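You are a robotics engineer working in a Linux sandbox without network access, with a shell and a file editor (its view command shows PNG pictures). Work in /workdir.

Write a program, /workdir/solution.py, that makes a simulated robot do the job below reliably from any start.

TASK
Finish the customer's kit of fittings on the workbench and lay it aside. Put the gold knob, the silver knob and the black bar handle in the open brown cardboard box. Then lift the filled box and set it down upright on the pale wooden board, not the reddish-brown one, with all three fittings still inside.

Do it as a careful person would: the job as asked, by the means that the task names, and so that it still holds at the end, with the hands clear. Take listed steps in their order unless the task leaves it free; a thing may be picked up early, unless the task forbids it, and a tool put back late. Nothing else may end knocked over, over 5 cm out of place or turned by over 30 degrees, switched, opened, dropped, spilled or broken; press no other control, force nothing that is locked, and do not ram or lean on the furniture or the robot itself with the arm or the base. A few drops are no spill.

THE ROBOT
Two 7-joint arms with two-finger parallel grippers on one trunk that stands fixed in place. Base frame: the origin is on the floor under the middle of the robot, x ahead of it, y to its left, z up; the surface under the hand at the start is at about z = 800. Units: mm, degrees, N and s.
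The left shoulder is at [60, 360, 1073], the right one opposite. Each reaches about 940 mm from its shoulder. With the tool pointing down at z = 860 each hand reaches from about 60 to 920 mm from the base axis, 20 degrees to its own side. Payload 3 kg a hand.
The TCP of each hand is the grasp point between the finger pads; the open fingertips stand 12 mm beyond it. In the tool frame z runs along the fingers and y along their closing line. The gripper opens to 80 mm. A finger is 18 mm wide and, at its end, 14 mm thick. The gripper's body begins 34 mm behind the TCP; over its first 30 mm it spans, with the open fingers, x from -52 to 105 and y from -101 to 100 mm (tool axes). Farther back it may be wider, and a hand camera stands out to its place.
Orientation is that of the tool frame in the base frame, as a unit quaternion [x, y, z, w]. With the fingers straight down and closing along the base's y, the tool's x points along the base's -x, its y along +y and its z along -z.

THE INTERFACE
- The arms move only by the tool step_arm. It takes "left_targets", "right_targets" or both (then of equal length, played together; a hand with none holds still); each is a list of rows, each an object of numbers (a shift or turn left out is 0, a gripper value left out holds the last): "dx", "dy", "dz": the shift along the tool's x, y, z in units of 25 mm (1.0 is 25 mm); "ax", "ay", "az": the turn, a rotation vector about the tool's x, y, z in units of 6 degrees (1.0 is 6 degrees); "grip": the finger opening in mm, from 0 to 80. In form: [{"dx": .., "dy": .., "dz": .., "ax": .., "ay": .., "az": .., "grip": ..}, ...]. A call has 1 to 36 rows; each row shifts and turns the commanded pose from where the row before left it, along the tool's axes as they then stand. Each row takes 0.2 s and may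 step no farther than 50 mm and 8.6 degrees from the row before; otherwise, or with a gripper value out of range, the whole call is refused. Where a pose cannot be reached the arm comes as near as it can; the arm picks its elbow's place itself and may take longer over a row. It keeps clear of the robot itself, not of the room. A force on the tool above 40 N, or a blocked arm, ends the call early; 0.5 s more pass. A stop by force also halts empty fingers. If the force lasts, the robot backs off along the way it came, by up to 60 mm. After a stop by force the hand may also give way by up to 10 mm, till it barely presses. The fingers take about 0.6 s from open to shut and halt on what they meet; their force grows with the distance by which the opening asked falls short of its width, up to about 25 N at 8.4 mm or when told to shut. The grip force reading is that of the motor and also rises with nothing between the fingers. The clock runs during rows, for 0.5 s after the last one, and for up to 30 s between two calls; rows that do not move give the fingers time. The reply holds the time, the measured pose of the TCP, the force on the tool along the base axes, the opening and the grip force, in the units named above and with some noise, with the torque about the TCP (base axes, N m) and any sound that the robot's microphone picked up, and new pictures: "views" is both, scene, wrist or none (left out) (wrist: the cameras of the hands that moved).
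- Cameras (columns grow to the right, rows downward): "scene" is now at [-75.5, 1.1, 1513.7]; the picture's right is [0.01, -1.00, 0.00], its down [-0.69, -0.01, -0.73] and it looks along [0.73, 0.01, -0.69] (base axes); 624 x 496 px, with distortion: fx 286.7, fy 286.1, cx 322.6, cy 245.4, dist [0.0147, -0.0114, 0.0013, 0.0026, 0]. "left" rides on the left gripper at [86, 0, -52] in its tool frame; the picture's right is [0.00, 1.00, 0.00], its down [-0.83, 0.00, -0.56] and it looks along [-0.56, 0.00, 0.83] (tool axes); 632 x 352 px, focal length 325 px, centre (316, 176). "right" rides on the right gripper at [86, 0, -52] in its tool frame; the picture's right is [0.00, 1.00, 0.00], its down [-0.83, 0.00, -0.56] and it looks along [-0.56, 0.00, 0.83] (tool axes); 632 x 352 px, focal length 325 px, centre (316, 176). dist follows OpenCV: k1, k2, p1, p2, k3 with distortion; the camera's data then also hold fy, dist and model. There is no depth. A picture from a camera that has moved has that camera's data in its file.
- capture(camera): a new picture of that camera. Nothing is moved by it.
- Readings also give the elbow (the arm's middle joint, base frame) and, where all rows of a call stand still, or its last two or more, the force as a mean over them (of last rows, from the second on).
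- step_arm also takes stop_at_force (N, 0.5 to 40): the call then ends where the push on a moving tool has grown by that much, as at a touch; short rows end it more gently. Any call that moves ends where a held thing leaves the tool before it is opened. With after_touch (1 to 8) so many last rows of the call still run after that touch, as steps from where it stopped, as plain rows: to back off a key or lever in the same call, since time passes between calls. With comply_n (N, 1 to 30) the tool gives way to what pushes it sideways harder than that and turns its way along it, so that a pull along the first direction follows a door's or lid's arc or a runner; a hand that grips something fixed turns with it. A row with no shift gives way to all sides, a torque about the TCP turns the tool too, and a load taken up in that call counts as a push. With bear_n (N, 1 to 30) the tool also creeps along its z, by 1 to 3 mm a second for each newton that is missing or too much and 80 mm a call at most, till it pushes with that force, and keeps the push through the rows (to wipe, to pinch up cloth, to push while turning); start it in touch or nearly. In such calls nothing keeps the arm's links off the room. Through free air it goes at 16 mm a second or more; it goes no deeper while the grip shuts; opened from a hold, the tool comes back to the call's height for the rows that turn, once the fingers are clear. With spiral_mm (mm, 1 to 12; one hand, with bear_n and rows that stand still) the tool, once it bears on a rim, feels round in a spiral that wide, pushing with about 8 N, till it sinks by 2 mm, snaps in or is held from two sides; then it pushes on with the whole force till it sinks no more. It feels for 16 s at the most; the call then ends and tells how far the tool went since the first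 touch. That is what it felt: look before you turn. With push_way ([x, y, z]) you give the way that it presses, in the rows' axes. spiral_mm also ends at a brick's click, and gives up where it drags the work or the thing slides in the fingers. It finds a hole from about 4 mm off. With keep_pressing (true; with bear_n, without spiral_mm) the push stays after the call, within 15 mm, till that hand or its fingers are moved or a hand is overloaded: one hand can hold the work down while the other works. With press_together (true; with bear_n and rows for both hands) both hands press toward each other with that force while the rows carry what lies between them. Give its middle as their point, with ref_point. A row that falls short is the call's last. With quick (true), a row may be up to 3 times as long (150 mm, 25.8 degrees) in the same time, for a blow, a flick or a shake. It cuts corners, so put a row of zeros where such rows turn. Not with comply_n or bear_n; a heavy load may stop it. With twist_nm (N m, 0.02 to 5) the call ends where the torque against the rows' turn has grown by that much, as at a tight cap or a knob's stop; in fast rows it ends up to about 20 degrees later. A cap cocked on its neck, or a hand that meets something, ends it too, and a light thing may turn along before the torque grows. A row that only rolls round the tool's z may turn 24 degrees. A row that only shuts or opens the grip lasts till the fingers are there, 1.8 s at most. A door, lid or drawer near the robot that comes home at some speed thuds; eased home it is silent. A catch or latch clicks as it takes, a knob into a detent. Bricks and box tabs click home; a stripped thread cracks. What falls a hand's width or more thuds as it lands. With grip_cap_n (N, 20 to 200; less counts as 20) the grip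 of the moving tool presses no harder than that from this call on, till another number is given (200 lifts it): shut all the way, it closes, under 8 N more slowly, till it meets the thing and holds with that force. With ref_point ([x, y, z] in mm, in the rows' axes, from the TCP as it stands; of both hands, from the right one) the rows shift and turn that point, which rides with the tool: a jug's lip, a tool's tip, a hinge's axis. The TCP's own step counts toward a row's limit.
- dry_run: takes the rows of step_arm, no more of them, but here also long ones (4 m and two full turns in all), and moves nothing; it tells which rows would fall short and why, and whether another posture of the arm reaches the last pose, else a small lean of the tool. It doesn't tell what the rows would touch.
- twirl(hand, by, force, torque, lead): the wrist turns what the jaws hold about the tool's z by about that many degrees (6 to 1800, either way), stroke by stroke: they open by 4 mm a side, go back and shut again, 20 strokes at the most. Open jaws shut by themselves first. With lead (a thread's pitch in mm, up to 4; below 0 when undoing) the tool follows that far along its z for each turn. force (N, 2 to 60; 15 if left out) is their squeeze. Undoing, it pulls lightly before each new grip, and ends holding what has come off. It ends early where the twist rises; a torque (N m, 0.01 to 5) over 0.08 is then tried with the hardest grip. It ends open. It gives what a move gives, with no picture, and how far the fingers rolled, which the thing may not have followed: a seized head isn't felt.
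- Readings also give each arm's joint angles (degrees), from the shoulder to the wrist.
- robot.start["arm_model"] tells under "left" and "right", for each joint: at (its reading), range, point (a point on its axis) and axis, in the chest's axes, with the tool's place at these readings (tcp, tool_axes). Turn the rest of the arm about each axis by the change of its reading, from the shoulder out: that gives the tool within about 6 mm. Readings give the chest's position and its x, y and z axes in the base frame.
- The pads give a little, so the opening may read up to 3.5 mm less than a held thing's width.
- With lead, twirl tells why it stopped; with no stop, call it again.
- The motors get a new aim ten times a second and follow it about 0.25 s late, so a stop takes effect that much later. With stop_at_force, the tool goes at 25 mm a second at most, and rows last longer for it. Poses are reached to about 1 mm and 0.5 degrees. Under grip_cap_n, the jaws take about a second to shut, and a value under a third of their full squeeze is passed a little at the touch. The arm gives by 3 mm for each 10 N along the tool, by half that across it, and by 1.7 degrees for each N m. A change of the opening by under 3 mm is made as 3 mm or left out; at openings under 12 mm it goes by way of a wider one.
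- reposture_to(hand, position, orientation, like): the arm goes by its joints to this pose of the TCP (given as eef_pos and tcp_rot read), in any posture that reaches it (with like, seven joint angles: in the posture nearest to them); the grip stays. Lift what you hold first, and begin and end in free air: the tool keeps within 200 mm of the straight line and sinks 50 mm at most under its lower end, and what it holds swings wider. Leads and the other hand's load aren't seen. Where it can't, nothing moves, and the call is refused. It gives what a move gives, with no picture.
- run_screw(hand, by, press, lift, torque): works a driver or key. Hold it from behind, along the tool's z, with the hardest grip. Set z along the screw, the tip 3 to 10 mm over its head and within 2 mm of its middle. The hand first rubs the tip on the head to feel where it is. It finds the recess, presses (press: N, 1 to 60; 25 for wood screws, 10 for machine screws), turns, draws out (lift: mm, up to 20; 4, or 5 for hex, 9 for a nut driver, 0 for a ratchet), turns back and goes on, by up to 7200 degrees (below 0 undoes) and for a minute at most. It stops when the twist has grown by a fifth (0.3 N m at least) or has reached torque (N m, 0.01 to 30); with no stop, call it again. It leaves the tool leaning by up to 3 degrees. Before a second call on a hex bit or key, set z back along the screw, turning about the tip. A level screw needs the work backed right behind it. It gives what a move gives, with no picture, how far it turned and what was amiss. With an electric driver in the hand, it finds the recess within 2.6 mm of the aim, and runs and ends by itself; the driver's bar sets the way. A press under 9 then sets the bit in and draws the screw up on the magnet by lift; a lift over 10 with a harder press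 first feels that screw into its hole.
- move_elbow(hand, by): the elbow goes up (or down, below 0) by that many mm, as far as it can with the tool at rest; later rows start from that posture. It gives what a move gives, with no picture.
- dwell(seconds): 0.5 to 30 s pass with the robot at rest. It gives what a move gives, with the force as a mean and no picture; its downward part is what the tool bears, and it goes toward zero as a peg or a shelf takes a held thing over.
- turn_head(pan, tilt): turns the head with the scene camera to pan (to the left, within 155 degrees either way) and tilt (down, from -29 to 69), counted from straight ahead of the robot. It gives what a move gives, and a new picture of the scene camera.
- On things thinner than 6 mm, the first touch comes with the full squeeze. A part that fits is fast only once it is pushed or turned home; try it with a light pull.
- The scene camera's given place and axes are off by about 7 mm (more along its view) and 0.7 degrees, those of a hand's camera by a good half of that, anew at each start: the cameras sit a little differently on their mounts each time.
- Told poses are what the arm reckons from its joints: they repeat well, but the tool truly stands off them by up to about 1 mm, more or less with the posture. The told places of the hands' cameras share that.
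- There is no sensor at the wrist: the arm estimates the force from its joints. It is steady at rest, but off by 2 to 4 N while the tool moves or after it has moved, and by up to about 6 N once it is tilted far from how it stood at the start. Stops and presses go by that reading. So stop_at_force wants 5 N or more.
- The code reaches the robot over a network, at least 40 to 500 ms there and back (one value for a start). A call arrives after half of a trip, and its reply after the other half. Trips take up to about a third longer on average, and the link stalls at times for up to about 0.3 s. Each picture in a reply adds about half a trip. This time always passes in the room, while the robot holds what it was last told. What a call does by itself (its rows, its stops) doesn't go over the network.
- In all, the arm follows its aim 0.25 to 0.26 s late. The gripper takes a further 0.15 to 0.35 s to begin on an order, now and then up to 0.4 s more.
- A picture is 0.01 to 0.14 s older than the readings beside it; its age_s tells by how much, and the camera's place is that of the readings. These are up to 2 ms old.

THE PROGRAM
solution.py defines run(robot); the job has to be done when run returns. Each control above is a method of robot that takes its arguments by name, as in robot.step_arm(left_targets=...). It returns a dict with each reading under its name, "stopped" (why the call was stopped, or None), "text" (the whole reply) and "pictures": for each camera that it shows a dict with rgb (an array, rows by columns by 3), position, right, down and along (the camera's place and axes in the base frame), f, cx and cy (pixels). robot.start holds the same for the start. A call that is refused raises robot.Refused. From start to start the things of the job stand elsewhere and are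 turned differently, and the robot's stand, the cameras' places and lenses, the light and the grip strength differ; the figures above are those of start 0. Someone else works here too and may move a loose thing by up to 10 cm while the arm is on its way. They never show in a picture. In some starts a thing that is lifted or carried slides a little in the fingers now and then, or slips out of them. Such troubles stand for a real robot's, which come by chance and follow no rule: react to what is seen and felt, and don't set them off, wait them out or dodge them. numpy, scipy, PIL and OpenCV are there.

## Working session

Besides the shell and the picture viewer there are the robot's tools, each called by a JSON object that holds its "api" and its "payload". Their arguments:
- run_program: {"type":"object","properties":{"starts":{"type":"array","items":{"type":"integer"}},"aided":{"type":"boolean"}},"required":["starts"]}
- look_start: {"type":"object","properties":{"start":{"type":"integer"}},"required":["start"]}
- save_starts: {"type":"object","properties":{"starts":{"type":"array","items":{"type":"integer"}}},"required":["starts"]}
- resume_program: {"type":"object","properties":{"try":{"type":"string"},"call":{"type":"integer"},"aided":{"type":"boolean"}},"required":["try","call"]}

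Start 0 reads:
time: 0.0
left_eef_pos: [654.9, 193.5, 1116.8]
left_tcp_rot: [0.0, 1.0, 0.0, 0.0]
left_wrist_force: [0.0, 0.0, 0.0]
left_ft_torque: [0.0, 0.0, 0.0]
left_opening: 80.0
left_finger_force: 0.0
left_joint angles: [11.6, 10.7, 4.4, 98.0, -0.9, 71.4, 16.2]
left_elbow: [194.9, 325.9, 1368.0]
right_eef_pos: [541.2, -185.9, 1095.1]
right_tcp_rot: [0.0, 1.0, 0.0, 0.0]
right_wrist_force: [0.0, 0.0, 0.0]
right_ft_torque: [0.0, 0.0, 0.0]
right_opening: 80.0
right_finger_force: 0.1
right_joint angles: [13.6, -7.2, 6.1, 123.2, 0.9, 63.9, 19.2]
right_elbow: [99.2, -342.1, 1397.2]
chest position: [-0.1, 0.0, 1072.9]
chest axes: [[1.0, 0.0, 0.0], [0.0, 1.0, 0.0], [0.0, 0.0, 1.0]]
head pan, tilt: [0.8, 43.4]
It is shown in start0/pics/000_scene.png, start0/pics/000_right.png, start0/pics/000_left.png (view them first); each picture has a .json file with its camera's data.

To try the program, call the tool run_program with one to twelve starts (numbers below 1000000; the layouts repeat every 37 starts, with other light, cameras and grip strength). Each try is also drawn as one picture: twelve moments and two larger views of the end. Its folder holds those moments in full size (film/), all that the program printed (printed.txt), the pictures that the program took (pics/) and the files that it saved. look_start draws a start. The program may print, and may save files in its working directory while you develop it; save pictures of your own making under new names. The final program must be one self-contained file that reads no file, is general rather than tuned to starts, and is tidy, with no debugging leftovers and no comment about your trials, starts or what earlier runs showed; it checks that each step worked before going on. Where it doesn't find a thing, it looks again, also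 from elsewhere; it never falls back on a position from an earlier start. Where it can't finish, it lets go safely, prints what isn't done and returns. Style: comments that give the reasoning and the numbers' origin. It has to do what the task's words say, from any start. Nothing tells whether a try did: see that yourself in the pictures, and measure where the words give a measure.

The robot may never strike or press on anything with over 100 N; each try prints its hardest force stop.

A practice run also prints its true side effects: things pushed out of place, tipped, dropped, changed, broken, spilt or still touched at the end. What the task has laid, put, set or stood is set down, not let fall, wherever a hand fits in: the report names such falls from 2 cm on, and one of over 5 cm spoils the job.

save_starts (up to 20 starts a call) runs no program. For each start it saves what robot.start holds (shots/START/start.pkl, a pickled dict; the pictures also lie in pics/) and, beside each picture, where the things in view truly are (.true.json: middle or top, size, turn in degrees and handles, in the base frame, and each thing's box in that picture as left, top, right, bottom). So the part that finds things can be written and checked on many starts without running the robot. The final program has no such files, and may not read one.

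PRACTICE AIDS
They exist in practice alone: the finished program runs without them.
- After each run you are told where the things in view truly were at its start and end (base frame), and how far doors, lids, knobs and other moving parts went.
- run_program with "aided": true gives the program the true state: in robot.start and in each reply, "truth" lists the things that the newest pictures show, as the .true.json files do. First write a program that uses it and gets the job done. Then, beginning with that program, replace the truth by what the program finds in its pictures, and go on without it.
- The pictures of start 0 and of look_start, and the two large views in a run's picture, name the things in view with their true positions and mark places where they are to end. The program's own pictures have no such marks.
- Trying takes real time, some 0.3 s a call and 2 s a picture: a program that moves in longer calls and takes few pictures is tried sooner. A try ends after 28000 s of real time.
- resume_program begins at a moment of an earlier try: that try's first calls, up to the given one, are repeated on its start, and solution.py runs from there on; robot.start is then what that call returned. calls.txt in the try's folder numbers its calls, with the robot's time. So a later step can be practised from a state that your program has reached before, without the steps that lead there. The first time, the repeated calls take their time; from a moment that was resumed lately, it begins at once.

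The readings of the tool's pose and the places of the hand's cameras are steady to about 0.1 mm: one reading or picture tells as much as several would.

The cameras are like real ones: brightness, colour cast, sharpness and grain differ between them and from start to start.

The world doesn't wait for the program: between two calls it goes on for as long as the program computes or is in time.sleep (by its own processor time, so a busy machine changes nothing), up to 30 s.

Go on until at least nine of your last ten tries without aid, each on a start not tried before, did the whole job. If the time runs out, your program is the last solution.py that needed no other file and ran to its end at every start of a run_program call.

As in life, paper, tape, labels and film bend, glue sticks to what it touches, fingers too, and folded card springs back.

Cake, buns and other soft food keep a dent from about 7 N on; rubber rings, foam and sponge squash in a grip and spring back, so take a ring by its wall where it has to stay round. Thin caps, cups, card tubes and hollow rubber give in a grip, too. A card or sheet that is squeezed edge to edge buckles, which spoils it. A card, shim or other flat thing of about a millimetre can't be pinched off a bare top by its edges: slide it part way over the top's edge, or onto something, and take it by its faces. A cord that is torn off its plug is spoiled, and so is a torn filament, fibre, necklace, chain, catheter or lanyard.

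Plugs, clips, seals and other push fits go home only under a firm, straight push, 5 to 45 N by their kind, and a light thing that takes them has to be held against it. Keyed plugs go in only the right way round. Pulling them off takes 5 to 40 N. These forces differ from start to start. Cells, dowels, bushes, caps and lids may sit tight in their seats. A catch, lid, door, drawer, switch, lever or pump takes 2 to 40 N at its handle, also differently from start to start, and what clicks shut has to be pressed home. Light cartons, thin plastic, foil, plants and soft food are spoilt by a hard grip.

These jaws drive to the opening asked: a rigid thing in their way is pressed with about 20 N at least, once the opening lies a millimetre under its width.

```bash
cd /workdir; ls -laR . | head -50; for f in start0/pics/*.json; do echo $f; cat $f; echo; done; nproc; python3 -c "import cv2, scipy, numpy; print(cv2.__version__, scipy.__version__, numpy.__version__)"; pip list 2>/dev/null
```

```text
.:
total 16
drwxr-xr-x  4 agent agent 4096 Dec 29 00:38 .
drwxr-xr-x 22 root  root  4096 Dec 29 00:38 ..
drwxr-xr-x  2 agent agent 4096 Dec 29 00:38 pics
drwxr-xr-x  3 agent agent 4096 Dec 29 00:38 start0

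./pics:
total 8
drwxr-xr-x 2 agent agent 4096 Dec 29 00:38 .
drwxr-xr-x 4 agent agent 4096 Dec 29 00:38 ..

./start0:
total 12
drwxr-xr-x 3 agent agent 4096 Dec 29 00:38 .
drwxr-xr-x 4 agent agent 4096 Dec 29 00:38 ..
drwxr-xr-x 2 agent agent 4096 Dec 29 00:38 pics

./start0/pics:
total 896
drwxr-xr-x 2 agent agent   4096 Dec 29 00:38 .
drwxr-xr-x 3 agent agent   4096 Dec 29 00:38 ..
-rw-r--r-- 1 agent agent    195 Jan  1  1970 000_left.json
-rw-r--r-- 1 agent agent 278266 Jan  1  1970 000_left.png
-rw-r--r-- 1 agent agent    194 Jan  1  1970 000_right.json
-rw-r--r-- 1 agent agent 224396 Jan  1  1970 000_right.png
-rw-r--r-- 1 agent agent    271 Jan  1  1970 000_scene.json
-rw-r--r-- 1 agent agent 392602 Jan  1  1970 000_scene.png
start0/pics/000_left.json
{"position": [568.3, 194.0, 1168.8], "right": [0.0011, 1.0, -0.0011], "down": [0.8274, -0.0003, 0.5617], "along": [0.5617, -0.0014, -0.8274], "f": 324.6, "cx": 316.0, "cy": 176.0, "age_s": 0.022}
start0/pics/000_right.json
{"position": [454.1, -185.9, 1146.4], "right": [0.001, 1.0, -0.0011], "down": [0.8273, -0.0003, 0.5617], "along": [0.5617, -0.0015, -0.8273], "f": 324.6, "cx": 316.0, "cy": 176.0, "age_s": 0.02}
start0/pics/000_scene.json
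{"position": [-75.5, 1.1, 1513.7], "right": [0.0133, -0.9999, 0.0], "down": [-0.6869, -0.0092, -0.7267], "along": [0.7266, 0.0097, -0.687], "f": 286.7, "cx": 322.6, "cy": 245.4, "fy": 286.1, "dist": [0.0147, -0.0114, 0.0013, 0.0026, 0], "model": "radial", "age_s": 0.039}
2
4.12.0 1.16.1 2.3.5
```

View /workdir/start0/pics/000_scene.png

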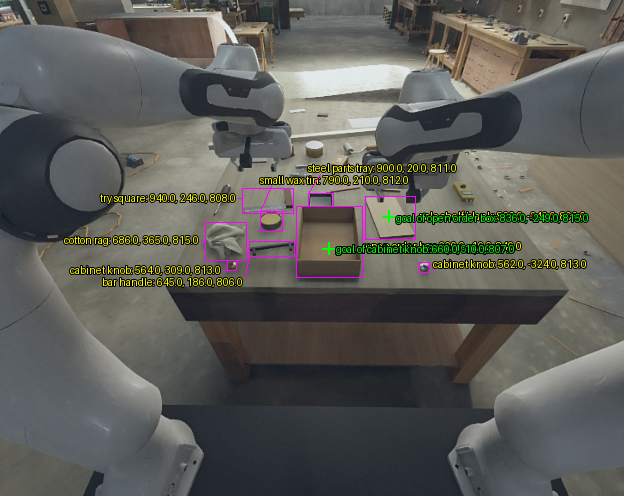

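View /workdir/start0/pics/000_right.png

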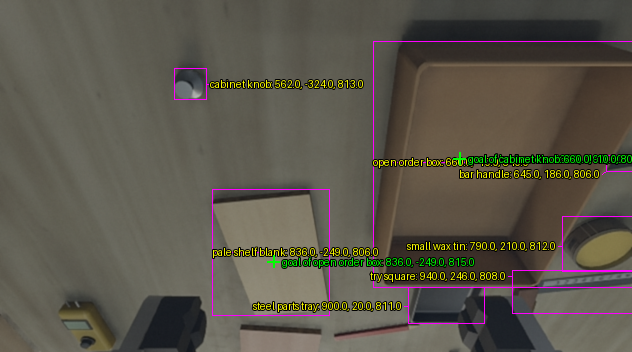

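View /workdir/start0/pics/000_left.png

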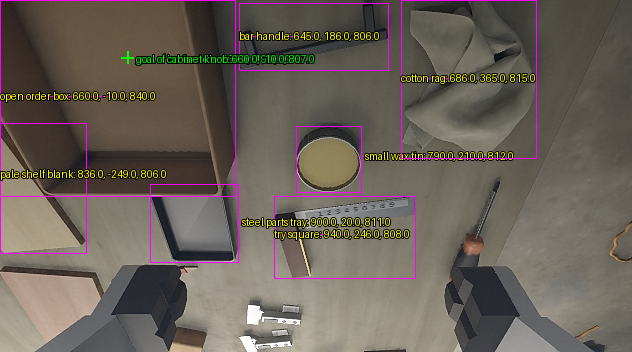

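{"api": "save_starts", "payload": {"starts": [0,1,2,3,4,5,6,7,8,9,10,11,12,13,14,15,16,17,18,19]}}

```text
shots/0: start.pkl, pics/000_scene.true.json, pics/000_right.true.json, pics/000_left.true.json
shots/1: start.pkl, pics/000_scene.true.json, pics/000_right.true.json, pics/000_left.true.json
shots/2: start.pkl, pics/000_scene.true.json, pics/000_right.true.json, pics/000_left.true.json
shots/3: start.pkl, pics/000_scene.true.json, pics/000_right.true.json, pics/000_left.true.json
shots/4: start.pkl, pics/000_scene.true.json, pics/000_right.true.json, pics/000_left.true.json
shots/5: start.pkl, pics/000_scene.true.json, pics/000_right.true.json, pics/000_left.true.json
shots/6: start.pkl, pics/000_scene.true.json, pics/000_right.true.json, pics/000_left.true.json
shots/7: start.pkl, pics/000_scene.true.json, pics/000_right.true.json, pics/000_left.true.json
shots/8: start.pkl, pics/000_scene.true.json, pics/000_right.true.json, pics/000_left.true.json
shots/9: start.pkl, pics/000_scene.true.json, pics/000_right.true.json, pics/000_left.true.json
shots/10: start.pkl, pics/000_scene.true.json, pics/000_right.true.json, pics/000_left.true.json
shots/11: start.pkl, pics/000_scene.true.json, pics/000_right.true.json, pics/000_left.true.json
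shots/12: start.pkl, pics/000_scene.true.json, pics/000_right.true.json, pics/000_left.true.json
shots/13: start.pkl, pics/000_scene.true.json, pics/000_right.true.json, pics/000_left.true.json
shots/14: start.pkl, pics/000_scene.true.json, pics/000_right.true.json, pics/000_left.true.json
shots/15: start.pkl, pics/000_scene.true.json, pics/000_right.true.json, pics/000_left.true.json
shots/16: start.pkl, pics/000_scene.true.json, pics/000_right.true.json, pics/000_left.true.json
shots/17: start.pkl, pics/000_scene.true.json, pics/000_right.true.json, pics/000_left.true.json
shots/18: start.pkl, pics/000_scene.true.json, pics/000_right.true.json, pics/000_left.true.json
shots/19: start.pkl, pics/000_scene.true.json, pics/000_right.true.json, pics/000_left.true.json
```

```bash
cd /workdir; ls -R shots/0; cat shots/0/pics/000_scene.true.json; python3 -c "
import pickle
d=pickle.load(open('shots/0/start.pkl','rb'))
for k,v in d.items():
    if k=='pictures':
        for c,p in v.items(): print(c,{a:(b if a!='rgb' else b.shape) for a,b in p.items()})
    else: print(k,repr(v))
"
```

```text
shots/0:
pics
start.pkl

shots/0/pics:
000_left.json
000_left.png
000_left.true.json
000_right.json
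000_right.png
000_right.true.json
000_scene.json
000_scene.png
000_scene.true.json
{"time_s": 0.0, "things": [{"name": "cabinet knob", "centre": [564.0, 309.0, 813.0], "size": [32.0, 30.0, 26.0], "yaw": 116.0, "tilt": 0, "foot_top_z": [800.0, 826.0], "box": [227, 260, 236, 270]}, {"name": "open order box", "centre": [660.0, -10.0, 840.0], "size": [280.0, 200.0, 80.0], "yaw": -180.0, "tilt": 0, "foot_top_z": [800.0, 880.0], "box": [296, 206, 362, 277]}, {"name": "bar handle", "centre": [645.0, 186.0, 806.0], "size": [160.0, 36.0, 12.0], "yaw": -78.0, "tilt": 0, "foot_top_z": [800.0, 812.0], "box": [249, 241, 294, 256]}, {"name": "cabinet knob", "centre": [562.0, -324.0, 813.0], "size": [32.0, 30.0, 26.0], "yaw": 147.0, "tilt": 0, "foot_top_z": [800.0, 826.0], "box": [419, 262, 429, 272]}, {"name": "pale shelf blank", "centre": [836.0, -249.0, 806.0], "size": [250.0, 130.0, 12.0], "yaw": -173.0, "tilt": 0, "foot_top_z": [800.0, 812.0], "box": [365, 196, 415, 239]}, {"name": "small wax tin", "centre": [790.0, 210.0, 812.0], "size": [78.0, 78.0, 24.0], "yaw": 0.0, "tilt": 0, "foot_top_z": [800.0, 824.0], "box": [260, 211, 282, 231]}, {"name": "cotton rag", "centre": [686.0, 365.0, 815.0], "corners": [[598.0, 356.0, 803.0], [620.0, 289.0, 805.0], [772.0, 304.0, 801.0], [786.0, 409.0, 812.0]], "top_z": 846.0, "own_corners": [[620.0, 289.0, 805.0], [595.0, 349.0, 801.0], [768.0, 388.0, 802.0], [772.0, 304.0, 801.0]], "lies_open": 0.3, "box": [205, 222, 246, 260]}, {"name": "try square", "centre": [940.0, 246.0, 808.0], "size": [205.0, 130.0, 16.0], "yaw": 100.0, "tilt": 0, "foot_top_z": [800.0, 816.0], "box": [242, 188, 293, 213]}, {"name": "steel parts tray", "centre": [900.0, 20.0, 811.0], "size": [150.0, 100.0, 22.0], "yaw": -180.0, "tilt": 0, "foot_top_z": [800.0, 822.0], "box":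 [308, 193, 333, 206]}]}stopped None
text 'time: 0.0\nleft_eef_pos: [654.9, 193.5, 1116.8]\nleft_tcp_rot: [0.0, 1.0, 0.0, 0.0]\nleft_wrist_force: [0.0, 0.0, 0.0]\nleft_ft_torque: [0.0, 0.0, 0.0]\nleft_opening: 80.0\nleft_finger_force: 0.0\nleft_joint angles: [11.6, 10.7, 4.4, 98.0, -0.9, 71.4, 16.2]\nleft_elbow: [194.9, 325.9, 1368.0]\nright_eef_pos: [541.2, -185.9, 1095.1]\nright_tcp_rot: [0.0, 1.0, 0.0, 0.0]\nright_wrist_force: [0.0, 0.0, 0.0]\nright_ft_torque: [0.0, 0.0, 0.0]\nright_opening: 80.0\nright_finger_force: 0.1\nright_joint angles: [13.6, -7.2, 6.1, 123.2, 0.9, 63.9, 19.2]\nright_elbow: [99.2, -342.1, 1397.2]\nchest position: [-0.1, 0.0, 1072.9]\nchest axes: [[1.0, 0.0, 0.0], [0.0, 1.0, 0.0], [0.0, 0.0, 1.0]]\nhead pan, tilt: [0.8, 43.4]'
time 0.0
left_eef_pos [654.9, 193.5, 1116.8]
left_tcp_rot [0.0, 1.0, 0.0, 0.0]
left_wrist_force [0.0, 0.0, 0.0]
left_ft_torque [0.0, 0.0, 0.0]
left_opening 80.0
left_finger_force 0.0
left_joint angles [11.6, 10.7, 4.4, 98.0, -0.9, 71.4, 16.2]
left_elbow [194.9, 325.9, 1368.0]
right_eef_pos [541.2, -185.9, 1095.1]
right_tcp_rot [0.0, 1.0, 0.0, 0.0]
right_wrist_force [0.0, 0.0, 0.0]
right_ft_torque [0.0, 0.0, 0.0]
right_opening 80.0
right_finger_force 0.1
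right_joint angles [13.6, -7.2, 6.1, 123.2, 0.9, 63.9, 19.2]
right_elbow [99.2, -342.1, 1397.2]
chest position [-0.1, 0.0, 1072.9]
chest axes [[1.0, 0.0, 0.0], [0.0, 1.0, 0.0], [0.0, 0.0, 1.0]]
head pan, tilt [0.8, 43.4]
scene {'position': array([-7.5500e+01,  1.1000e+00,  1.5137e+03]), 'right': array([ 0.0133, -0.9999,  0.    ]), 'down': array([-0.6869, -0.0092, -0.7267]), 'along': array([ 0.7266,  0.0097, -0.687 ]), 'f': 286.7, 'cx': 322.6, 'cy': 245.4, 'fy': 286.1, 'dist': array([ 0.0147, -0.0114,  0.0013,  0.0026,  0.    ]), 'model': 'radial', 'age_s': 0.039, 'rgb': (496, 624, 3)}
right {'position': array([ 454.1, -185.9, 1146.4]), 'right': array([ 0.001 ,  1.    , -0.0011]), 'down': array([ 8.273e-01, -3.000e-04,  5.617e-01]), 'along': array([ 0.5617, -0.0015, -0.8273]), 'f': 324.6, 'cx': 316.0, 'cy': 176.0, 'age_s': 0.02, 'rgb': (352, 632, 3)}
left {'position': array([ 568.3,  194. , 1168.8]), 'right': array([ 0.0011,  1.    , -0.0011]), 'down': array([ 8.274e-01, -3.000e-04,  5.617e-01]), 'along': array([ 0.5617, -0.0014, -0.8274]), 'f': 324.6, 'cx': 316.0, 'cy': 176.0, 'age_s': 0.022, 'rgb': (352, 632, 3)}
arm_model {'left': {'at': [11.61, 10.68, 4.4, 97.97, -0.87, 71.37, 16.2], 'range': [[-164.0, 164.0], [-99.0, 99.0], [-164.0, 164.0], [6.0, 174.0], [-164.0, 164.0], [-33.0, 179.0], [-209.0, 119.0]], 'point': [[60.0, 360.0, 0.0], [60.0, 360.0, 0.0], [117.4, 348.2, 310.5], [195.3, 325.7, 295.3], [570.3, 218.0, 250.9], [570.3, 218.0, 250.9], [654.9, 193.4, 143.9]], 'axis': [[0.0, 0.0, -1.0], [0.2013, 0.9795, 0.0], [-0.1816, 0.0373, -0.9827], [0.2746, 0.9615, -0.0142], [-0.91, 0.2646, 0.3193], [0.2793, 0.9602, 0.0002], [-0.0003, -0.0001, 1.0]], 'slides': [False, False, False, False, False, False, False], 'tcp': [654.9, 193.4, 43.9], 'tool_axes': [[-1.0, 0.0003, -0.0003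], [0.0003, 1.0, 0.0001], [0.0003, 0.0001, -1.0]]}, 'right': {'at': [13.6, -7.19, 6.07, 123.23, 0.85, 63.91, 19.25], 'range': [[-164.0, 164.0], [-99.0, 99.0], [-164.0, 164.0], [6.0, 174.0], [-164.0, 164.0], [-33.0, 179.0], [-209.0, 119.0]], 'point': [[60.0, -360.0, 0.0], [60.0, -360.0, 0.0], [21.5, -369.3, 313.5], [98.6, -341.7, 323.8], [458.0, -214.8, 229.1], [458.0, -214.8, 229.1], [541.2, -185.8, 122.2]], 'axis': [[0.0, 0.0, 1.0], [-0.2352, 0.9719, 0.0], [-0.1217, -0.0295, 0.9921], [-0.3359, 0.9418, -0.0132], [0.848, 0.2962, -0.4395], [-0.3297, 0.9441, 0.0001], [0.0003, 0.0002, -1.0]], 'slides': [False, False, False, False, False, False, False], 'tcp': [541.2, -185.8, 22.2], 'tool_axes': [[-1.0, -0.0001, -0.0003], [-0.0001, 1.0, 0.0002], [0.0003, 0.0002, -1.0]]}}
```

{"api": "save_starts", "payload": {"starts": [20,21,22,23,24,25,26,27,28,29,30,31,32,33,34,35,36]}}

```text
shots/20: start.pkl, pics/000_scene.true.json, pics/000_right.true.json, pics/000_left.true.json
shots/21: start.pkl, pics/000_scene.true.json, pics/000_right.true.json, pics/000_left.true.json
shots/22: start.pkl, pics/000_scene.true.json, pics/000_right.true.json, pics/000_left.true.json
shots/23: start.pkl, pics/000_scene.true.json, pics/000_right.true.json, pics/000_left.true.json
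shots/24: start.pkl, pics/000_scene.true.json, pics/000_right.true.json, pics/000_left.true.json
shots/25: start.pkl, pics/000_scene.true.json, pics/000_right.true.json, pics/000_left.true.json
shots/26: start.pkl, pics/000_scene.true.json, pics/000_right.true.json, pics/000_left.true.json
shots/27: start.pkl, pics/000_scene.true.json, pics/000_right.true.json, pics/000_left.true.json
shots/28: start.pkl, pics/000_scene.true.json, pics/000_right.true.json, pics/000_left.true.json
shots/29: start.pkl, pics/000_scene.true.json, pics/000_right.true.json, pics/000_left.true.json
shots/30: start.pkl, pics/000_scene.true.json, pics/000_right.true.json, pics/000_left.true.json
shots/31: start.pkl, pics/000_scene.true.json, pics/000_right.true.json, pics/000_left.true.json
shots/32: start.pkl, pics/000_scene.true.json, pics/000_right.true.json, pics/000_left.true.json
shots/33: start.pkl, pics/000_scene.true.json, pics/000_right.true.json, pics/000_left.true.json
shots/34: start.pkl, pics/000_scene.true.json, pics/000_right.true.json, pics/000_left.true.json
shots/35: start.pkl, pics/000_scene.true.json, pics/000_right.true.json, pics/000_left.true.json
shots/36: start.pkl, pics/000_scene.true.json, pics/000_right.true.json, pics/000_left.true.json
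```

```bash
cd /workdir; mkdir -p dev; cat > dev/list.py <<'E'
import json,pickle,glob,os
for s in range(37):
    d=pickle.load(open(f'shots/{s}/start.pkl','rb'))
    T={}
    for c in ['scene','left','right']:
        for t in json.load(open(f'shots/{s}/pics/000_{c}.true.json'))['things']:
            T[(t['name'],tuple(t['centre']))]=t
    print('==',s,d['left_eef_pos'],d['right_eef_pos'],d['head pan, tilt'],d['chest position'],d['pictures']['scene']['position'],d['pictures']['scene']['f'],d['pictures']['left']['f'],d['pictures']['scene']['rgb'].shape,d['pictures']['left']['rgb'].shape)
    for k in sorted(T):
        t=T[k]
        if any(n in k[0] for n in['knob','box','handle','blank']):
            print('  ',k[0],[int(x) for x in t['centre']],[int(x) for x in t.get('size',[])],t.get('yaw'),t.get('tilt'))
    print('   others',[(k[0],int(k[1][0]),int(k[1][1])) for k in sorted(T) if not any(n in k[0] for n in['knob','box','handle','blank'])])
E
python3 dev/list.py
```

```text
== 0 [654.9, 193.5, 1116.8] [541.2, -185.9, 1095.1] [0.8, 43.4] [-0.1, 0.0, 1072.9] [-7.5500e+01  1.1000e+00  1.5137e+03] 286.7 324.6 (496, 624, 3) (352, 632, 3)
   bar handle [645, 186, 806] [160, 36, 12] -78.0 0
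   cabinet knob [562, -324, 813] [32, 30, 26] 147.0 0
   cabinet knob [564, 309, 813] [32, 30, 26] 116.0 0
   open order box [660, -10, 840] [280, 200, 80] -180.0 0
   pale shelf blank [836, -249, 806] [250, 130, 12] -173.0 0
   others [('cotton rag', 686, 365), ('small wax tin', 790, 210), ('steel parts tray', 900, 20), ('try square', 940, 246)]
== 1 [433.5, 281.3, 1104.5] [675.8, -168.7, 1132.4] [7.8, 48.9] [0.0, -0.0, 1073.0] [ -81.4   11.3 1505.5] 263.5 324.6 (496, 624, 3) (352, 632, 3)
   bar handle [658, 240, 806] [160, 36, 12] 90.0 0
   cabinet knob [601, -171, 813] [32, 30, 26] -65.0 0
   cabinet knob [721, 321, 813] [32, 30, 26] 3.0 0
   open order box [611, 41, 840] [280, 200, 80] 178.0 0
   pale shelf blank [893, -130, 806] [250, 130, 12] 87.0 0
   others [('cotton rag', 686, 415)]
== 2 [528.8, 219.9, 1037.1] [562.0, -286.7, 1107.2] [8.9, 52.2] [-0.0, 0.0, 1073.2] [ -85.1   12.4 1500.7] 318.4 324.6 (496, 624, 3) (352, 632, 3)
   bar handle [658, 240, 806] [160, 36, 12] 90.0 0
   cabinet knob [556, 459, 813] [32, 30, 26] 7.0 0
   cabinet knob [620, -370, 813] [32, 30, 26] 58.0 0
   open order box [660, 40, 840] [280, 200, 80] -180.0 0
   pale shelf blank [800, -352, 806] [250, 130, 12] -69.0 0
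   others [('cotton rag', 686, 415), ('small wax tin', 790, 260)]
== 3 [524.4, 161.1, 1049.5] [536.3, -225.2, 1066.6] [1.0, 31.3] [0.1, 0.0, 1072.8] [ -67.2    1.8 1533.4] 268.3 324.6 (496, 624, 3) (352, 632, 3)
   bar handle [576, 236, 806] [160, 36, 12] 69.0 0
   cabinet knob [513, -255, 813] [32, 30, 26] -142.0 0
   cabinet knob [769, 181, 813] [32, 30, 26] 176.0 0
   open order box [660, 40, 840] [280, 200, 80] -180.0 0
   pale shelf blank [708, -344, 806] [250, 130, 12] -102.0 0
   others [('cotton rag', 686, 415), ('small wax tin', 790, 260)]
== 4 [490.7, 220.2, 1095.6] [605.3, -136.7, 1101.1] [15.3, 48.8] [-0.2, -0.2, 1072.9] [ -83.5   21.9 1505.6] 280.2 324.6 (496, 624, 3) (352, 632, 3)
   bar handle [608, 240, 806] [160, 36, 12] 90.0 0
   cabinet knob [512, -194, 813] [32, 30, 26] -44.0 0
   cabinet knob [519, 456, 813] [32, 30, 26] 104.0 0
   open order box [551, 24, 840] [280, 200, 80] 6.0 0
   pale shelf blank [734, -198, 806] [250, 130, 12] 0.0 0
   others [('cotton rag', 636, 415), ('small wax tin', 740, 260), ('steel parts tray', 850, 70)]
== 5 [643.4, 228.2, 1057.4] [483.4, -173.3, 1061.7] [-5.6, 47.8] [0.0, 0.0, 1073.1] [ -79.9   -8.3 1507. ] 336.5 324.6 (496, 624, 3) (352, 632, 3)
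   bar handle [665, 228, 806] [160, 36, 12] 174.0 0
   cabinet knob [618, 398, 813] [32, 30, 26] -20.0 0
   cabinet knob [688, -151, 813] [32, 30, 26] 93.0 0
   open order box [685, 48, 840] [280, 200, 80] -16.0 0
   pale shelf blank [674, -426, 806] [250, 130, 12] -20.0 0
   others [('cotton rag', 736, 415), ('small wax tin', 840, 260), ('steel parts tray', 950, 70), ('try square', 990, 297)]
== 6 [514.7, 251.3, 1092.3] [649.2, -234.4, 1093.5] [-7.9, 54.7] [-0.2, -0.0, 1072.7] [ -87.6  -10.6 1497.3] 271.0 324.6 (496, 624, 3) (352, 632, 3)
   bar handle [608, 290, 806] [160, 36, 12] 90.0 0
   cabinet knob [464, 353, 813] [32, 30, 26] -135.0 0
   cabinet knob [506, -243, 813] [32, 30, 26] -90.0 0
   open order box [610, 90, 840] [280, 200, 80] -180.0 0
   pale shelf blank [798, -179, 806] [250, 130, 12] 58.0 0
   others [('cotton rag', 636, 465), ('small wax tin', 740, 310)]
== 7 [538.7, 190.0, 1100.2] [560.5, -242.7, 1079.1] [-9.0, 51.3] [-0.0, -0.1, 1073.0] [ -84.1  -12.7 1502. ] 270.4 324.6 (496, 624, 3) (352, 632, 3)
   bar handle [743, 248, 806] [160, 36, 12] -93.0 0
   cabinet knob [607, 288, 813] [32, 30, 26] 163.0 0
   cabinet knob [615, -292, 813] [32, 30, 26] -35.0 0
   open order box [710, 40, 840] [280, 200, 80] -180.0 0
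   pale shelf blank [845, -285, 806] [250, 130, 12] 125.0 0
   others [('cotton rag', 736, 415), ('small wax tin', 840, 260)]
== 8 [522.6, 364.7, 1125.4] [528.4, -127.8, 1052.6] [1.7, 39.0] [-0.1, 0.0, 1073.1] [ -72.     2.7 1520.7] 340.1 324.6 (496, 624, 3) (352, 632, 3)
   bar handle [661, 321, 806] [160, 36, 12] 40.0 0
   cabinet knob [516, 285, 813] [32, 30, 26] -28.0 0
   cabinet knob [561, -100, 813] [32, 30, 26] -170.0 0
   open order box [637, 70, 840] [280, 200, 80] 8.0 0
   pale shelf blank [858, -219, 806] [250, 130, 12] 166.0 0
   others [('cotton rag', 686, 465), ('small wax tin', 790, 310)]
== 9 [681.4, 109.5, 1073.4] [556.9, -351.3, 1125.3] [-8.2, 36.1] [-0.0, -0.0, 1072.9] [ -70.9  -13.5 1525.3] 282.4 324.6 (496, 624, 3) (352, 632, 3)
   bar handle [608, 190, 806] [160, 36, 12] 90.0 0
   cabinet knob [505, -291, 813] [32, 30, 26] -151.0 0
   cabinet knob [659, 124, 813] [32, 30, 26] 84.0 0
   open order box [622, -82, 840] [280, 200, 80] 103.0 0
   pale shelf blank [700, -466, 806] [250, 130, 12] -95.0 0
   others [('cotton rag', 636, 365), ('small wax tin', 740, 210), ('steel parts tray', 850, 20), ('try square', 890, 247)]
== 10 [572.4, 173.9, 1132.1] [564.9, -230.4, 1040.3] [-6.1, 32.2] [-0.0, -0.1, 1073.0] [ -68.2  -10.2 1531.7] 268.3 324.6 (496, 624, 3) (352, 632, 3)
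   bar handle [731, 303, 806] [160, 36, 12] 94.0 0
   cabinet knob [602, 410, 813] [32, 30, 26] -29.0 0
   cabinet knob [614, -146, 813] [32, 30, 26] 165.0 0
   open order box [783, -108, 840] [280, 200, 80] 89.0 0
   pale shelf blank [663, -369, 806] [250, 130, 12] 165.0 0
   others [('small wax tin', 840, 310)]
== 11 [486.8, 233.1, 1055.1] [556.9, -194.1, 1100.1] [7.0, 43.5] [0.1, 0.0, 1072.8] [ -76.2   10.8 1513.6] 265.8 324.6 (496, 624, 3) (352, 632, 3)
   bar handle [725, 297, 806] [160, 36, 12] 119.0 0
   cabinet knob [591, 269, 813] [32, 30, 26] -26.0 0
   cabinet knob [618, -79, 813] [32, 30, 26] 17.0 0
   open order box [849, -82, 840] [280, 200, 80] -179.0 0
   pale shelf blank [756, -365, 806] [250, 130, 12] -161.0 0
   others [('cotton rag', 736, 465), ('small wax tin', 840, 310)]
== 12 [609.1, 295.5, 1053.9] [560.7, -243.8, 1131.1] [2.2, 53.4] [-0.0, -0.0, 1073.0] [ -85.5    3.1 1499.1] 286.4 324.6 (496, 624, 3) (352, 632, 3)
   bar handle [547, 218, 806] [160, 36, 12] 18.0 0
   cabinet knob [493, 385, 813] [32, 30, 26] -160.0 0
   cabinet knob [513, -138, 813] [32, 30, 26] -76.0 0
   open order box [610, 40, 840] [280, 200, 80] -180.0 0
   pale shelf blank [675, -316, 806] [250, 130, 12] 148.0 0
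   others [('cotton rag', 636, 415), ('cross screwdriver', 880, 490), ('small wax tin', 740, 260), ('steel parts tray', 850, 70), ('try square', 890, 296)]
== 13 [536.2, 216.3, 1121.7] [470.7, -228.4, 1038.8] [7.1, 37.8] [-0.1, 0.0, 1072.8] [ -71.8   11.4 1522.6] 283.6 324.6 (496, 624, 3) (352, 632, 3)
   bar handle [644, 249, 806] [160, 36, 12] -180.0 0
   cabinet knob [581, 142, 813] [32, 30, 26] 79.0 0
   cabinet knob [758, -155, 813] [32, 30, 26] 154.0 0
   open order box [660, -10, 840] [280, 200, 80] -180.0 0
   pale shelf blank [877, -459, 806] [250, 130, 12] -175.0 0
   others [('cotton rag', 686, 365), ('small wax tin', 790, 210)]
== 14 [609.5, 168.2, 1058.4] [550.8, -224.1, 1122.0] [-13.2, 36.7] [-0.1, 0.1, 1073.0] [ -72.9  -21.3 1524.4] 281.6 324.6 (496, 624, 3) (352, 632, 3)
   bar handle [658, 240, 806] [160, 36, 12] 90.0 0
   cabinet knob [512, -388, 813] [32, 30, 26] 91.0 0
   cabinet knob [583, 189, 813] [32, 30, 26] 127.0 0
   open order box [660, 40, 840] [280, 200, 80] -180.0 0
   pale shelf blank [853, -355, 806] [250, 130, 12] 37.0 0
   others [('cotton rag', 686, 415), ('small wax tin', 790, 260), ('steel parts tray', 900, 70), ('try square', 940, 296)]
== 15 [519.5, 282.4, 1058.3] [636.4, -187.5, 1039.5] [-3.5, 36.9] [0.1, -0.1, 1073.0] [ -70.7   -5.7 1524.1] 297.2 324.6 (496, 624, 3) (352, 632, 3)
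   bar handle [658, 290, 806] [160, 36, 12] 90.0 0
   cabinet knob [536, 260, 813] [32, 30, 26] 168.0 0
   cabinet knob [732, -75, 813] [32, 30, 26] -128.0 0
   open order box [660, 90, 840] [280, 200, 80] -180.0 0
   pale shelf blank [578, -279, 806] [250, 130, 12] 162.0 0
   others [('cotton rag', 686, 465), ('small wax tin', 790, 310)]
== 16 [583.7, 196.8, 1106.2] [590.8, -247.2, 1033.9] [-2.7, 43.3] [0.1, -0.1, 1073.0] [ -75.5   -4.1 1513.9] 298.5 324.6 (496, 624, 3) (352, 632, 3)
   bar handle [582, 132, 806] [160, 36, 12] 178.0 0
   cabinet knob [539, 326, 813] [32, 30, 26] -152.0 0
   cabinet knob [573, -334, 813] [32, 30, 26] 149.0 0
   open order box [591, -48, 840] [280, 200, 80] -90.0 0
   pale shelf blank [792, -337, 806] [250, 130, 12] 168.0 0
   others [('cotton rag', 686, 365), ('small wax tin', 790, 210)]
== 17 [540.6, 359.4, 1047.1] [537.2, -161.2, 1103.6] [-4.9, 37.6] [0.2, -0.1, 1073.0] [ -71.3   -8.  1522.9] 291.5 324.6 (496, 624, 3) (352, 632, 3)
   bar handle [744, 286, 806] [160, 36, 12] 101.0 0
   cabinet knob [564, 343, 813] [32, 30, 26] 39.0 0
   cabinet knob [606, -150, 813] [32, 30, 26] 165.0 0
   open order box [710, 90, 840] [280, 200, 80] -180.0 0
   pale shelf blank [769, -206, 806] [250, 130, 12] -83.0 0
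   others [('cotton rag', 736, 465), ('small wax tin', 840, 310)]
== 18 [526.1, 264.1, 1026.7] [587.9, -218.5, 1035.9] [-1.2, 33.9] [-0.0, 0.0, 1073.1] [ -68.6   -1.9 1529. ] 287.3 324.6 (496, 624, 3) (352, 632, 3)
   bar handle [700, 343, 806] [160, 36, 12] 0.0 0
   cabinet knob [579, -197, 813] [32, 30, 26] -95.0 0
   cabinet knob [583, 363, 813] [32, 30, 26] -55.0 0
   open order box [710, 90, 840] [280, 200, 80] -180.0 0
   pale shelf blank [737, -170, 806] [250, 130, 12] 56.0 0
   others [('cotton rag', 736, 465), ('small wax tin', 840, 310)]
== 19 [574.5, 281.6, 1127.9] [533.8, -260.4, 1039.5] [-2.5, 53.6] [0.0, -0.1, 1073.0] [ -85.7   -3.4 1498.9] 308.6 324.6 (496, 624, 3) (352, 632, 3)
   bar handle [477, 366, 806] [160, 36, 12] 66.0 0
   cabinet knob [623, -165, 813] [32, 30, 26] -104.0 0
   cabinet knob [627, 223, 813] [32, 30, 26] -83.0 0
   open order box [610, -10, 840] [280, 200, 80] -180.0 0
   pale shelf blank [686, -436, 806] [250, 130, 12] 164.0 0
   others [('cotton rag', 636, 365), ('small wax tin', 740, 210)]
== 20 [611.4, 325.5, 1042.1] [660.0, -163.9, 1112.1] [-0.9, 50.6] [0.0, 0.0, 1072.9] [-8.240e+01 -1.400e+00  1.503e+03] 332.6 324.6 (496, 624, 3) (352, 632, 3)
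   bar handle [549, 405, 806] [160, 36, 12] 89.0 0
   cabinet knob [516, -62, 813] [32, 30, 26] -80.0 0
   cabinet knob [543, 255, 813] [32, 30, 26] -161.0 0
   open order box [660, 90, 840] [280, 200, 80] -180.0 0
   pale shelf blank [600, -278, 806] [250, 130, 12] -32.0 0
   others [('cotton rag', 686, 465), ('small wax tin', 790, 310), ('steel parts tray', 900, 120), ('try square', 940, 347)]
== 21 [546.8, 233.0, 1085.4] [603.4, -277.9, 1123.0] [-5.9, 47.1] [0.0, -0.1, 1073.0] [ -79.3   -8.7 1508. ] 285.1 324.6 (496, 624, 3) (352, 632, 3)
   bar handle [631, 250, 806] [160, 36, 12] -64.0 0
   cabinet knob [526, 259, 813] [32, 30, 26] 151.0 0
   cabinet knob [647, -98, 813] [32, 30, 26] -8.0 0
   open order box [660, 40, 840] [280, 200, 80] -180.0 0
   pale shelf blank [577, -388, 806] [250, 130, 12] -166.0 0
   others [('cotton rag', 686, 415), ('small wax tin', 790, 260)]
== 22 [477.2, 209.2, 1058.3] [641.3, -270.8, 1026.5] [0.3, 47.9] [0.0, -0.1, 1072.9] [-7.9600e+01  5.0000e-01  1.5069e+03] 333.2 324.6 (496, 624, 3) (352, 632, 3)
   bar handle [653, 302, 806] [160, 36, 12] -180.0 0
   cabinet knob [579, -198, 813] [32, 30, 26] 153.0 0
   cabinet knob [617, 174, 813] [32, 30, 26] -164.0 0
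   open order box [710, 40, 840] [280, 200, 80] -180.0 0
   pale shelf blank [738, -306, 806] [250, 130, 12] -57.0 0
   others [('cotton rag', 736, 415), ('small wax tin', 840, 260)]
== 23 [552.0, 236.6, 1120.1] [485.7, -244.8, 1024.3] [1.6, 38.7] [-0.2, 0.1, 1073.0] [ -71.7    2.6 1521.2] 341.1 324.6 (496, 624, 3) (352, 632, 3)
   bar handle [678, 227, 806] [160, 36, 12] -84.0 0
   cabinet knob [566, -228, 813] [32, 30, 26] -50.0 0
   cabinet knob [581, 187, 813] [32, 30, 26] 136.0 0
   open order box [626, 7, 840] [280, 200, 80] -172.0 0
   pale shelf blank [746, -279, 806] [250, 130, 12] -94.0 0
   others [('cotton rag', 686, 415), ('small wax tin', 790, 260)]
== 24 [508.1, 245.8, 1100.3] [506.8, -124.9, 1067.6] [1.6, 38.4] [0.2, 0.2, 1072.8] [ -71.6    2.6 1521.6] 274.5 324.6 (496, 624, 3) (352, 632, 3)
   bar handle [518, 396, 806] [160, 36, 12] -108.0 0
   cabinet knob [524, -324, 813] [32, 30, 26] -174.0 0
   cabinet knob [707, 296, 813] [32, 30, 26] -52.0 0
   open order box [629, 52, 840] [280, 200, 80] -157.0 0
   pale shelf blank [755, -200, 806] [250, 130, 12] 9.0 0
   others [('cotton rag', 686, 415), ('small wax tin', 790, 260)]
== 25 [582.9, 328.8, 1099.1] [559.9, -196.9, 1045.0] [1.9, 43.8] [0.0, 0.2, 1072.9] [ -75.9    2.9 1513.1] 314.5 324.6 (496, 624, 3) (352, 632, 3)
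   bar handle [646, 278, 806] [160, 36, 12] 178.0 0
   cabinet knob [586, 334, 813] [32, 30, 26] 44.0 0
   cabinet knob [611, -202, 813] [32, 30, 26] -58.0 0
   open order box [710, 90, 840] [280, 200, 80] -180.0 0
   pale shelf blank [801, -276, 806] [250, 130, 12] -117.0 0
   others [('cotton rag', 736, 465), ('small wax tin', 840, 310)]
== 26 [564.5, 229.6, 1052.0] [609.7, -271.2, 1047.7] [-5.9, 35.1] [-0.1, 0.1, 1072.8] [ -69.8   -9.7 1527.1] 303.6 324.6 (496, 624, 3) (352, 632, 3)
   bar handle [708, 240, 806] [160, 36, 12] 90.0 0
   cabinet knob [588, -290, 813] [32, 30, 26] -110.0 0
   cabinet knob [593, 178, 813] [32, 30, 26] -92.0 0
   open order box [645, 32, 840] [280, 200, 80] -3.0 0
   pale shelf blank [749, -372, 806] [250, 130, 12] -2.0 0
   others [('cotton rag', 736, 415), ('small wax tin', 840, 260)]
== 27 [472.5, 250.6, 1084.5] [571.5, -218.9, 1126.3] [1.5, 49.1] [-0.1, 0.1, 1073.0] [ -80.9    2.1 1505.1] 322.8 324.6 (496, 624, 3) (352, 632, 3)
   bar handle [587, 336, 806] [160, 36, 12] 169.0 0
   cabinet knob [540, -170, 813] [32, 30, 26] -126.0 0
   cabinet knob [546, 245, 813] [32, 30, 26] -64.0 0
   open order box [612, 54, 840] [280, 200, 80] -172.0 0
   pale shelf blank [657, -344, 806] [250, 130, 12] 134.0 0
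   others [('cotton rag', 686, 465), ('small wax tin', 790, 310)]
== 28 [504.1, 180.2, 1047.1] [636.5, -287.7, 1053.6] [-5.5, 37.0] [0.0, -0.1, 1072.8] [ -71.    -8.9 1523.8] 309.5 324.6 (496, 624, 3) (352, 632, 3)
   bar handle [663, 241, 806] [160, 36, 12] 91.0 0
   cabinet knob [564, -250, 813] [32, 30, 26] 37.0 0
   cabinet knob [746, 221, 813] [32, 30, 26] -58.0 0
   open order box [702, -27, 840] [280, 200, 80] 109.0 0
   pale shelf blank [740, -393, 806] [250, 130, 12] -39.0 0
   others [('cotton rag', 736, 415), ('small wax tin', 840, 260)]
== 29 [502.2, 307.9, 1094.6] [595.6, -224.9, 1041.7] [-6.7, 54.4] [-0.0, 0.1, 1072.8] [ -85.5   -9.2 1495.7] 270.4 324.6 (496, 624, 3) (352, 632, 3)
   bar handle [645, 260, 806] [160, 36, 12] -126.0 0
   cabinet knob [515, 423, 813] [32, 30, 26] 156.0 0
   cabinet knob [566, -212, 813] [32, 30, 26] -107.0 0
   open order box [660, 40, 840] [280, 200, 80] -180.0 0
   pale shelf blank [633, -335, 806] [250, 130, 12] 13.0 0
   others [('cotton rag', 686, 415), ('small wax tin', 790, 260)]
== 30 [585.2, 192.1, 1084.8] [584.6, -304.9, 1083.0] [1.9, 44.6] [-0.0, 0.2, 1073.1] [ -76.6    2.9 1511.8] 291.2 324.6 (496, 624, 3) (352, 632, 3)
   bar handle [493, 185, 806] [160, 36, 12] -62.0 0
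   cabinet knob [497, -422, 813] [32, 30, 26] -124.0 0
   cabinet knob [510, 302, 813] [32, 30, 26] 49.0 0
   open order box [610, -10, 840] [280, 200, 80] -180.0 0
   pale shelf blank [674, -331, 806] [250, 130, 12] 138.0 0
   others [('cotton rag', 636, 365), ('small wax tin', 740, 210), ('steel parts tray', 850, 20), ('try square', 890, 247)]
== 31 [541.9, 206.8, 1131.4] [579.1, -176.6, 1099.8] [-5.3, 51.9] [-0.1, -0.1, 1073.0] [ -84.1   -7.4 1501.2] 318.8 324.6 (496, 624, 3) (352, 632, 3)
   bar handle [633, 228, 806] [160, 36, 12] -11.0 0
   cabinet knob [515, 355, 813] [32, 30, 26] -94.0 0
   cabinet knob [520, -178, 813] [32, 30, 26] 61.0 0
   open order box [635, 8, 840] [280, 200, 80] 171.0 0
   pale shelf blank [828, -349, 806] [250, 130, 12] 149.0 0
   others [('cotton rag', 686, 415), ('small wax tin', 790, 260)]
== 32 [615.8, 253.4, 1082.3] [648.6, -236.7, 1061.4] [-0.7, 42.3] [-0.2, 0.1, 1073.0] [-7.4600e+01 -1.1000e+00  1.5154e+03] 305.9 324.6 (496, 624, 3) (352, 632, 3)
   bar handle [707, 230, 806] [160, 36, 12] 121.0 0
   cabinet knob [612, 356, 813] [32, 30, 26] -161.0 0
   cabinet knob [646, -356, 813] [32, 30, 26] -120.0 0
   open order box [710, 40, 840] [280, 200, 80] -180.0 0
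   pale shelf blank [871, -339, 806] [250, 130, 12] 60.0 0
   others [('cotton rag', 736, 415), ('small wax tin', 840, 260)]
== 33 [615.5, 307.8, 1130.7] [592.3, -279.3, 1083.3] [1.0, 32.5] [0.1, 0.0, 1072.9] [ -67.7    1.7 1531.4] 281.9 324.6 (496, 624, 3) (352, 632, 3)
   bar handle [657, 274, 806] [160, 36, 12] 168.0 0
   cabinet knob [604, 393, 813] [32, 30, 26] 148.0 0
   cabinet knob [720, -241, 813] [32, 30, 26] 91.0 0
   open order box [710, 40, 840] [280, 200, 80] -180.0 0
   pale shelf blank [678, -345, 806] [250, 130, 12] 179.0 0
   others [('cotton rag', 736, 415), ('small wax tin', 840, 260)]
== 34 [617.2, 232.0, 1100.4] [485.2, -313.9, 1064.8] [-0.2, 39.7] [0.0, -0.0, 1073.0] [-7.2500e+01 -4.0000e-01  1.5195e+03] 321.4 324.6 (496, 624, 3) (352, 632, 3)
   bar handle [557, 142, 806] [160, 36, 12] 170.0 0
   cabinet knob [580, -349, 813] [32, 30, 26] -26.0 0
   cabinet knob [603, 215, 813] [32, 30, 26] -177.0 0
   open order box [657, -45, 840] [280, 200, 80] 180.0 0
   pale shelf blank [838, -340, 806] [250, 130, 12] -54.0 0
   others [('cotton rag', 686, 365), ('small wax tin', 790, 210), ('try square', 940, 247)]
== 35 [594.4, 328.9, 1130.9] [636.1, -161.7, 1132.4] [1.5, 51.2] [0.1, 0.2, 1072.9] [ -83.     2.1 1502.1] 295.6 324.6 (496, 624, 3) (352, 632, 3)
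   bar handle [578, 470, 806] [160, 36, 12] 91.0 0
   cabinet knob [567, -221, 813] [32, 30, 26] 92.0 0
   cabinet knob [755, 300, 813] [32, 30, 26] -41.0 0
   open order box [674, 114, 840] [280, 200, 80] 180.0 0
   pale shelf blank [744, -327, 806] [250, 130, 12] 47.0 0
   others [('cotton rag', 736, 465), ('small wax tin', 840, 310)]
== 36 [543.4, 231.7, 1087.0] [583.3, -193.3, 1065.9] [-3.3, 53.0] [0.0, 0.0, 1072.9] [ -85.    -4.6 1499.5] 313.9 324.6 (496, 624, 3) (352, 632, 3)
   bar handle [574, 293, 806] [160, 36, 12] -93.0 0
   cabinet knob [461, -236, 813] [32, 30, 26] -117.0 0
   cabinet knob [652, 281, 813] [32, 30, 26] -72.0 0
   open order box [610, 90, 840] [280, 200, 80] -180.0 0
   pale shelf blank [670, -279, 806] [250, 130, 12] 30.0 0
   others [('cotton rag', 636, 465), ('small wax tin', 740, 310), ('steel parts tray', 850, 120)]
```

```bash
cd /workdir; cat > dev/mont.py <<'E'
import pickle,cv2,numpy as np
for k in range(0,37,6):
    ims=[]
    for s in range(k,min(37,k+6)):
        d=pickle.load(open(f'shots/{s}/start.pkl','rb'))
        im=d['pictures']['scene']['rgb'][:,:,::-1]
        h,w=im.shape[:2]
        im=cv2.resize(np.ascontiguousarray(im[100:340,140:500]),(720,480),interpolation=cv2.INTER_CUBIC)
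        cv2.putText(im,str(s),(5,25),0,1,(0,255,255),2)
        ims.append(im)
    while len(ims)<6: ims.append(ims[0]*0)
    cv2.imwrite(f'dev/m{k//6}.png',np.vstack([np.hstack(ims[i:i+2]) for i in (0,2,4)]))
E
python3 dev/mont.py
```

```text
(no output)
```

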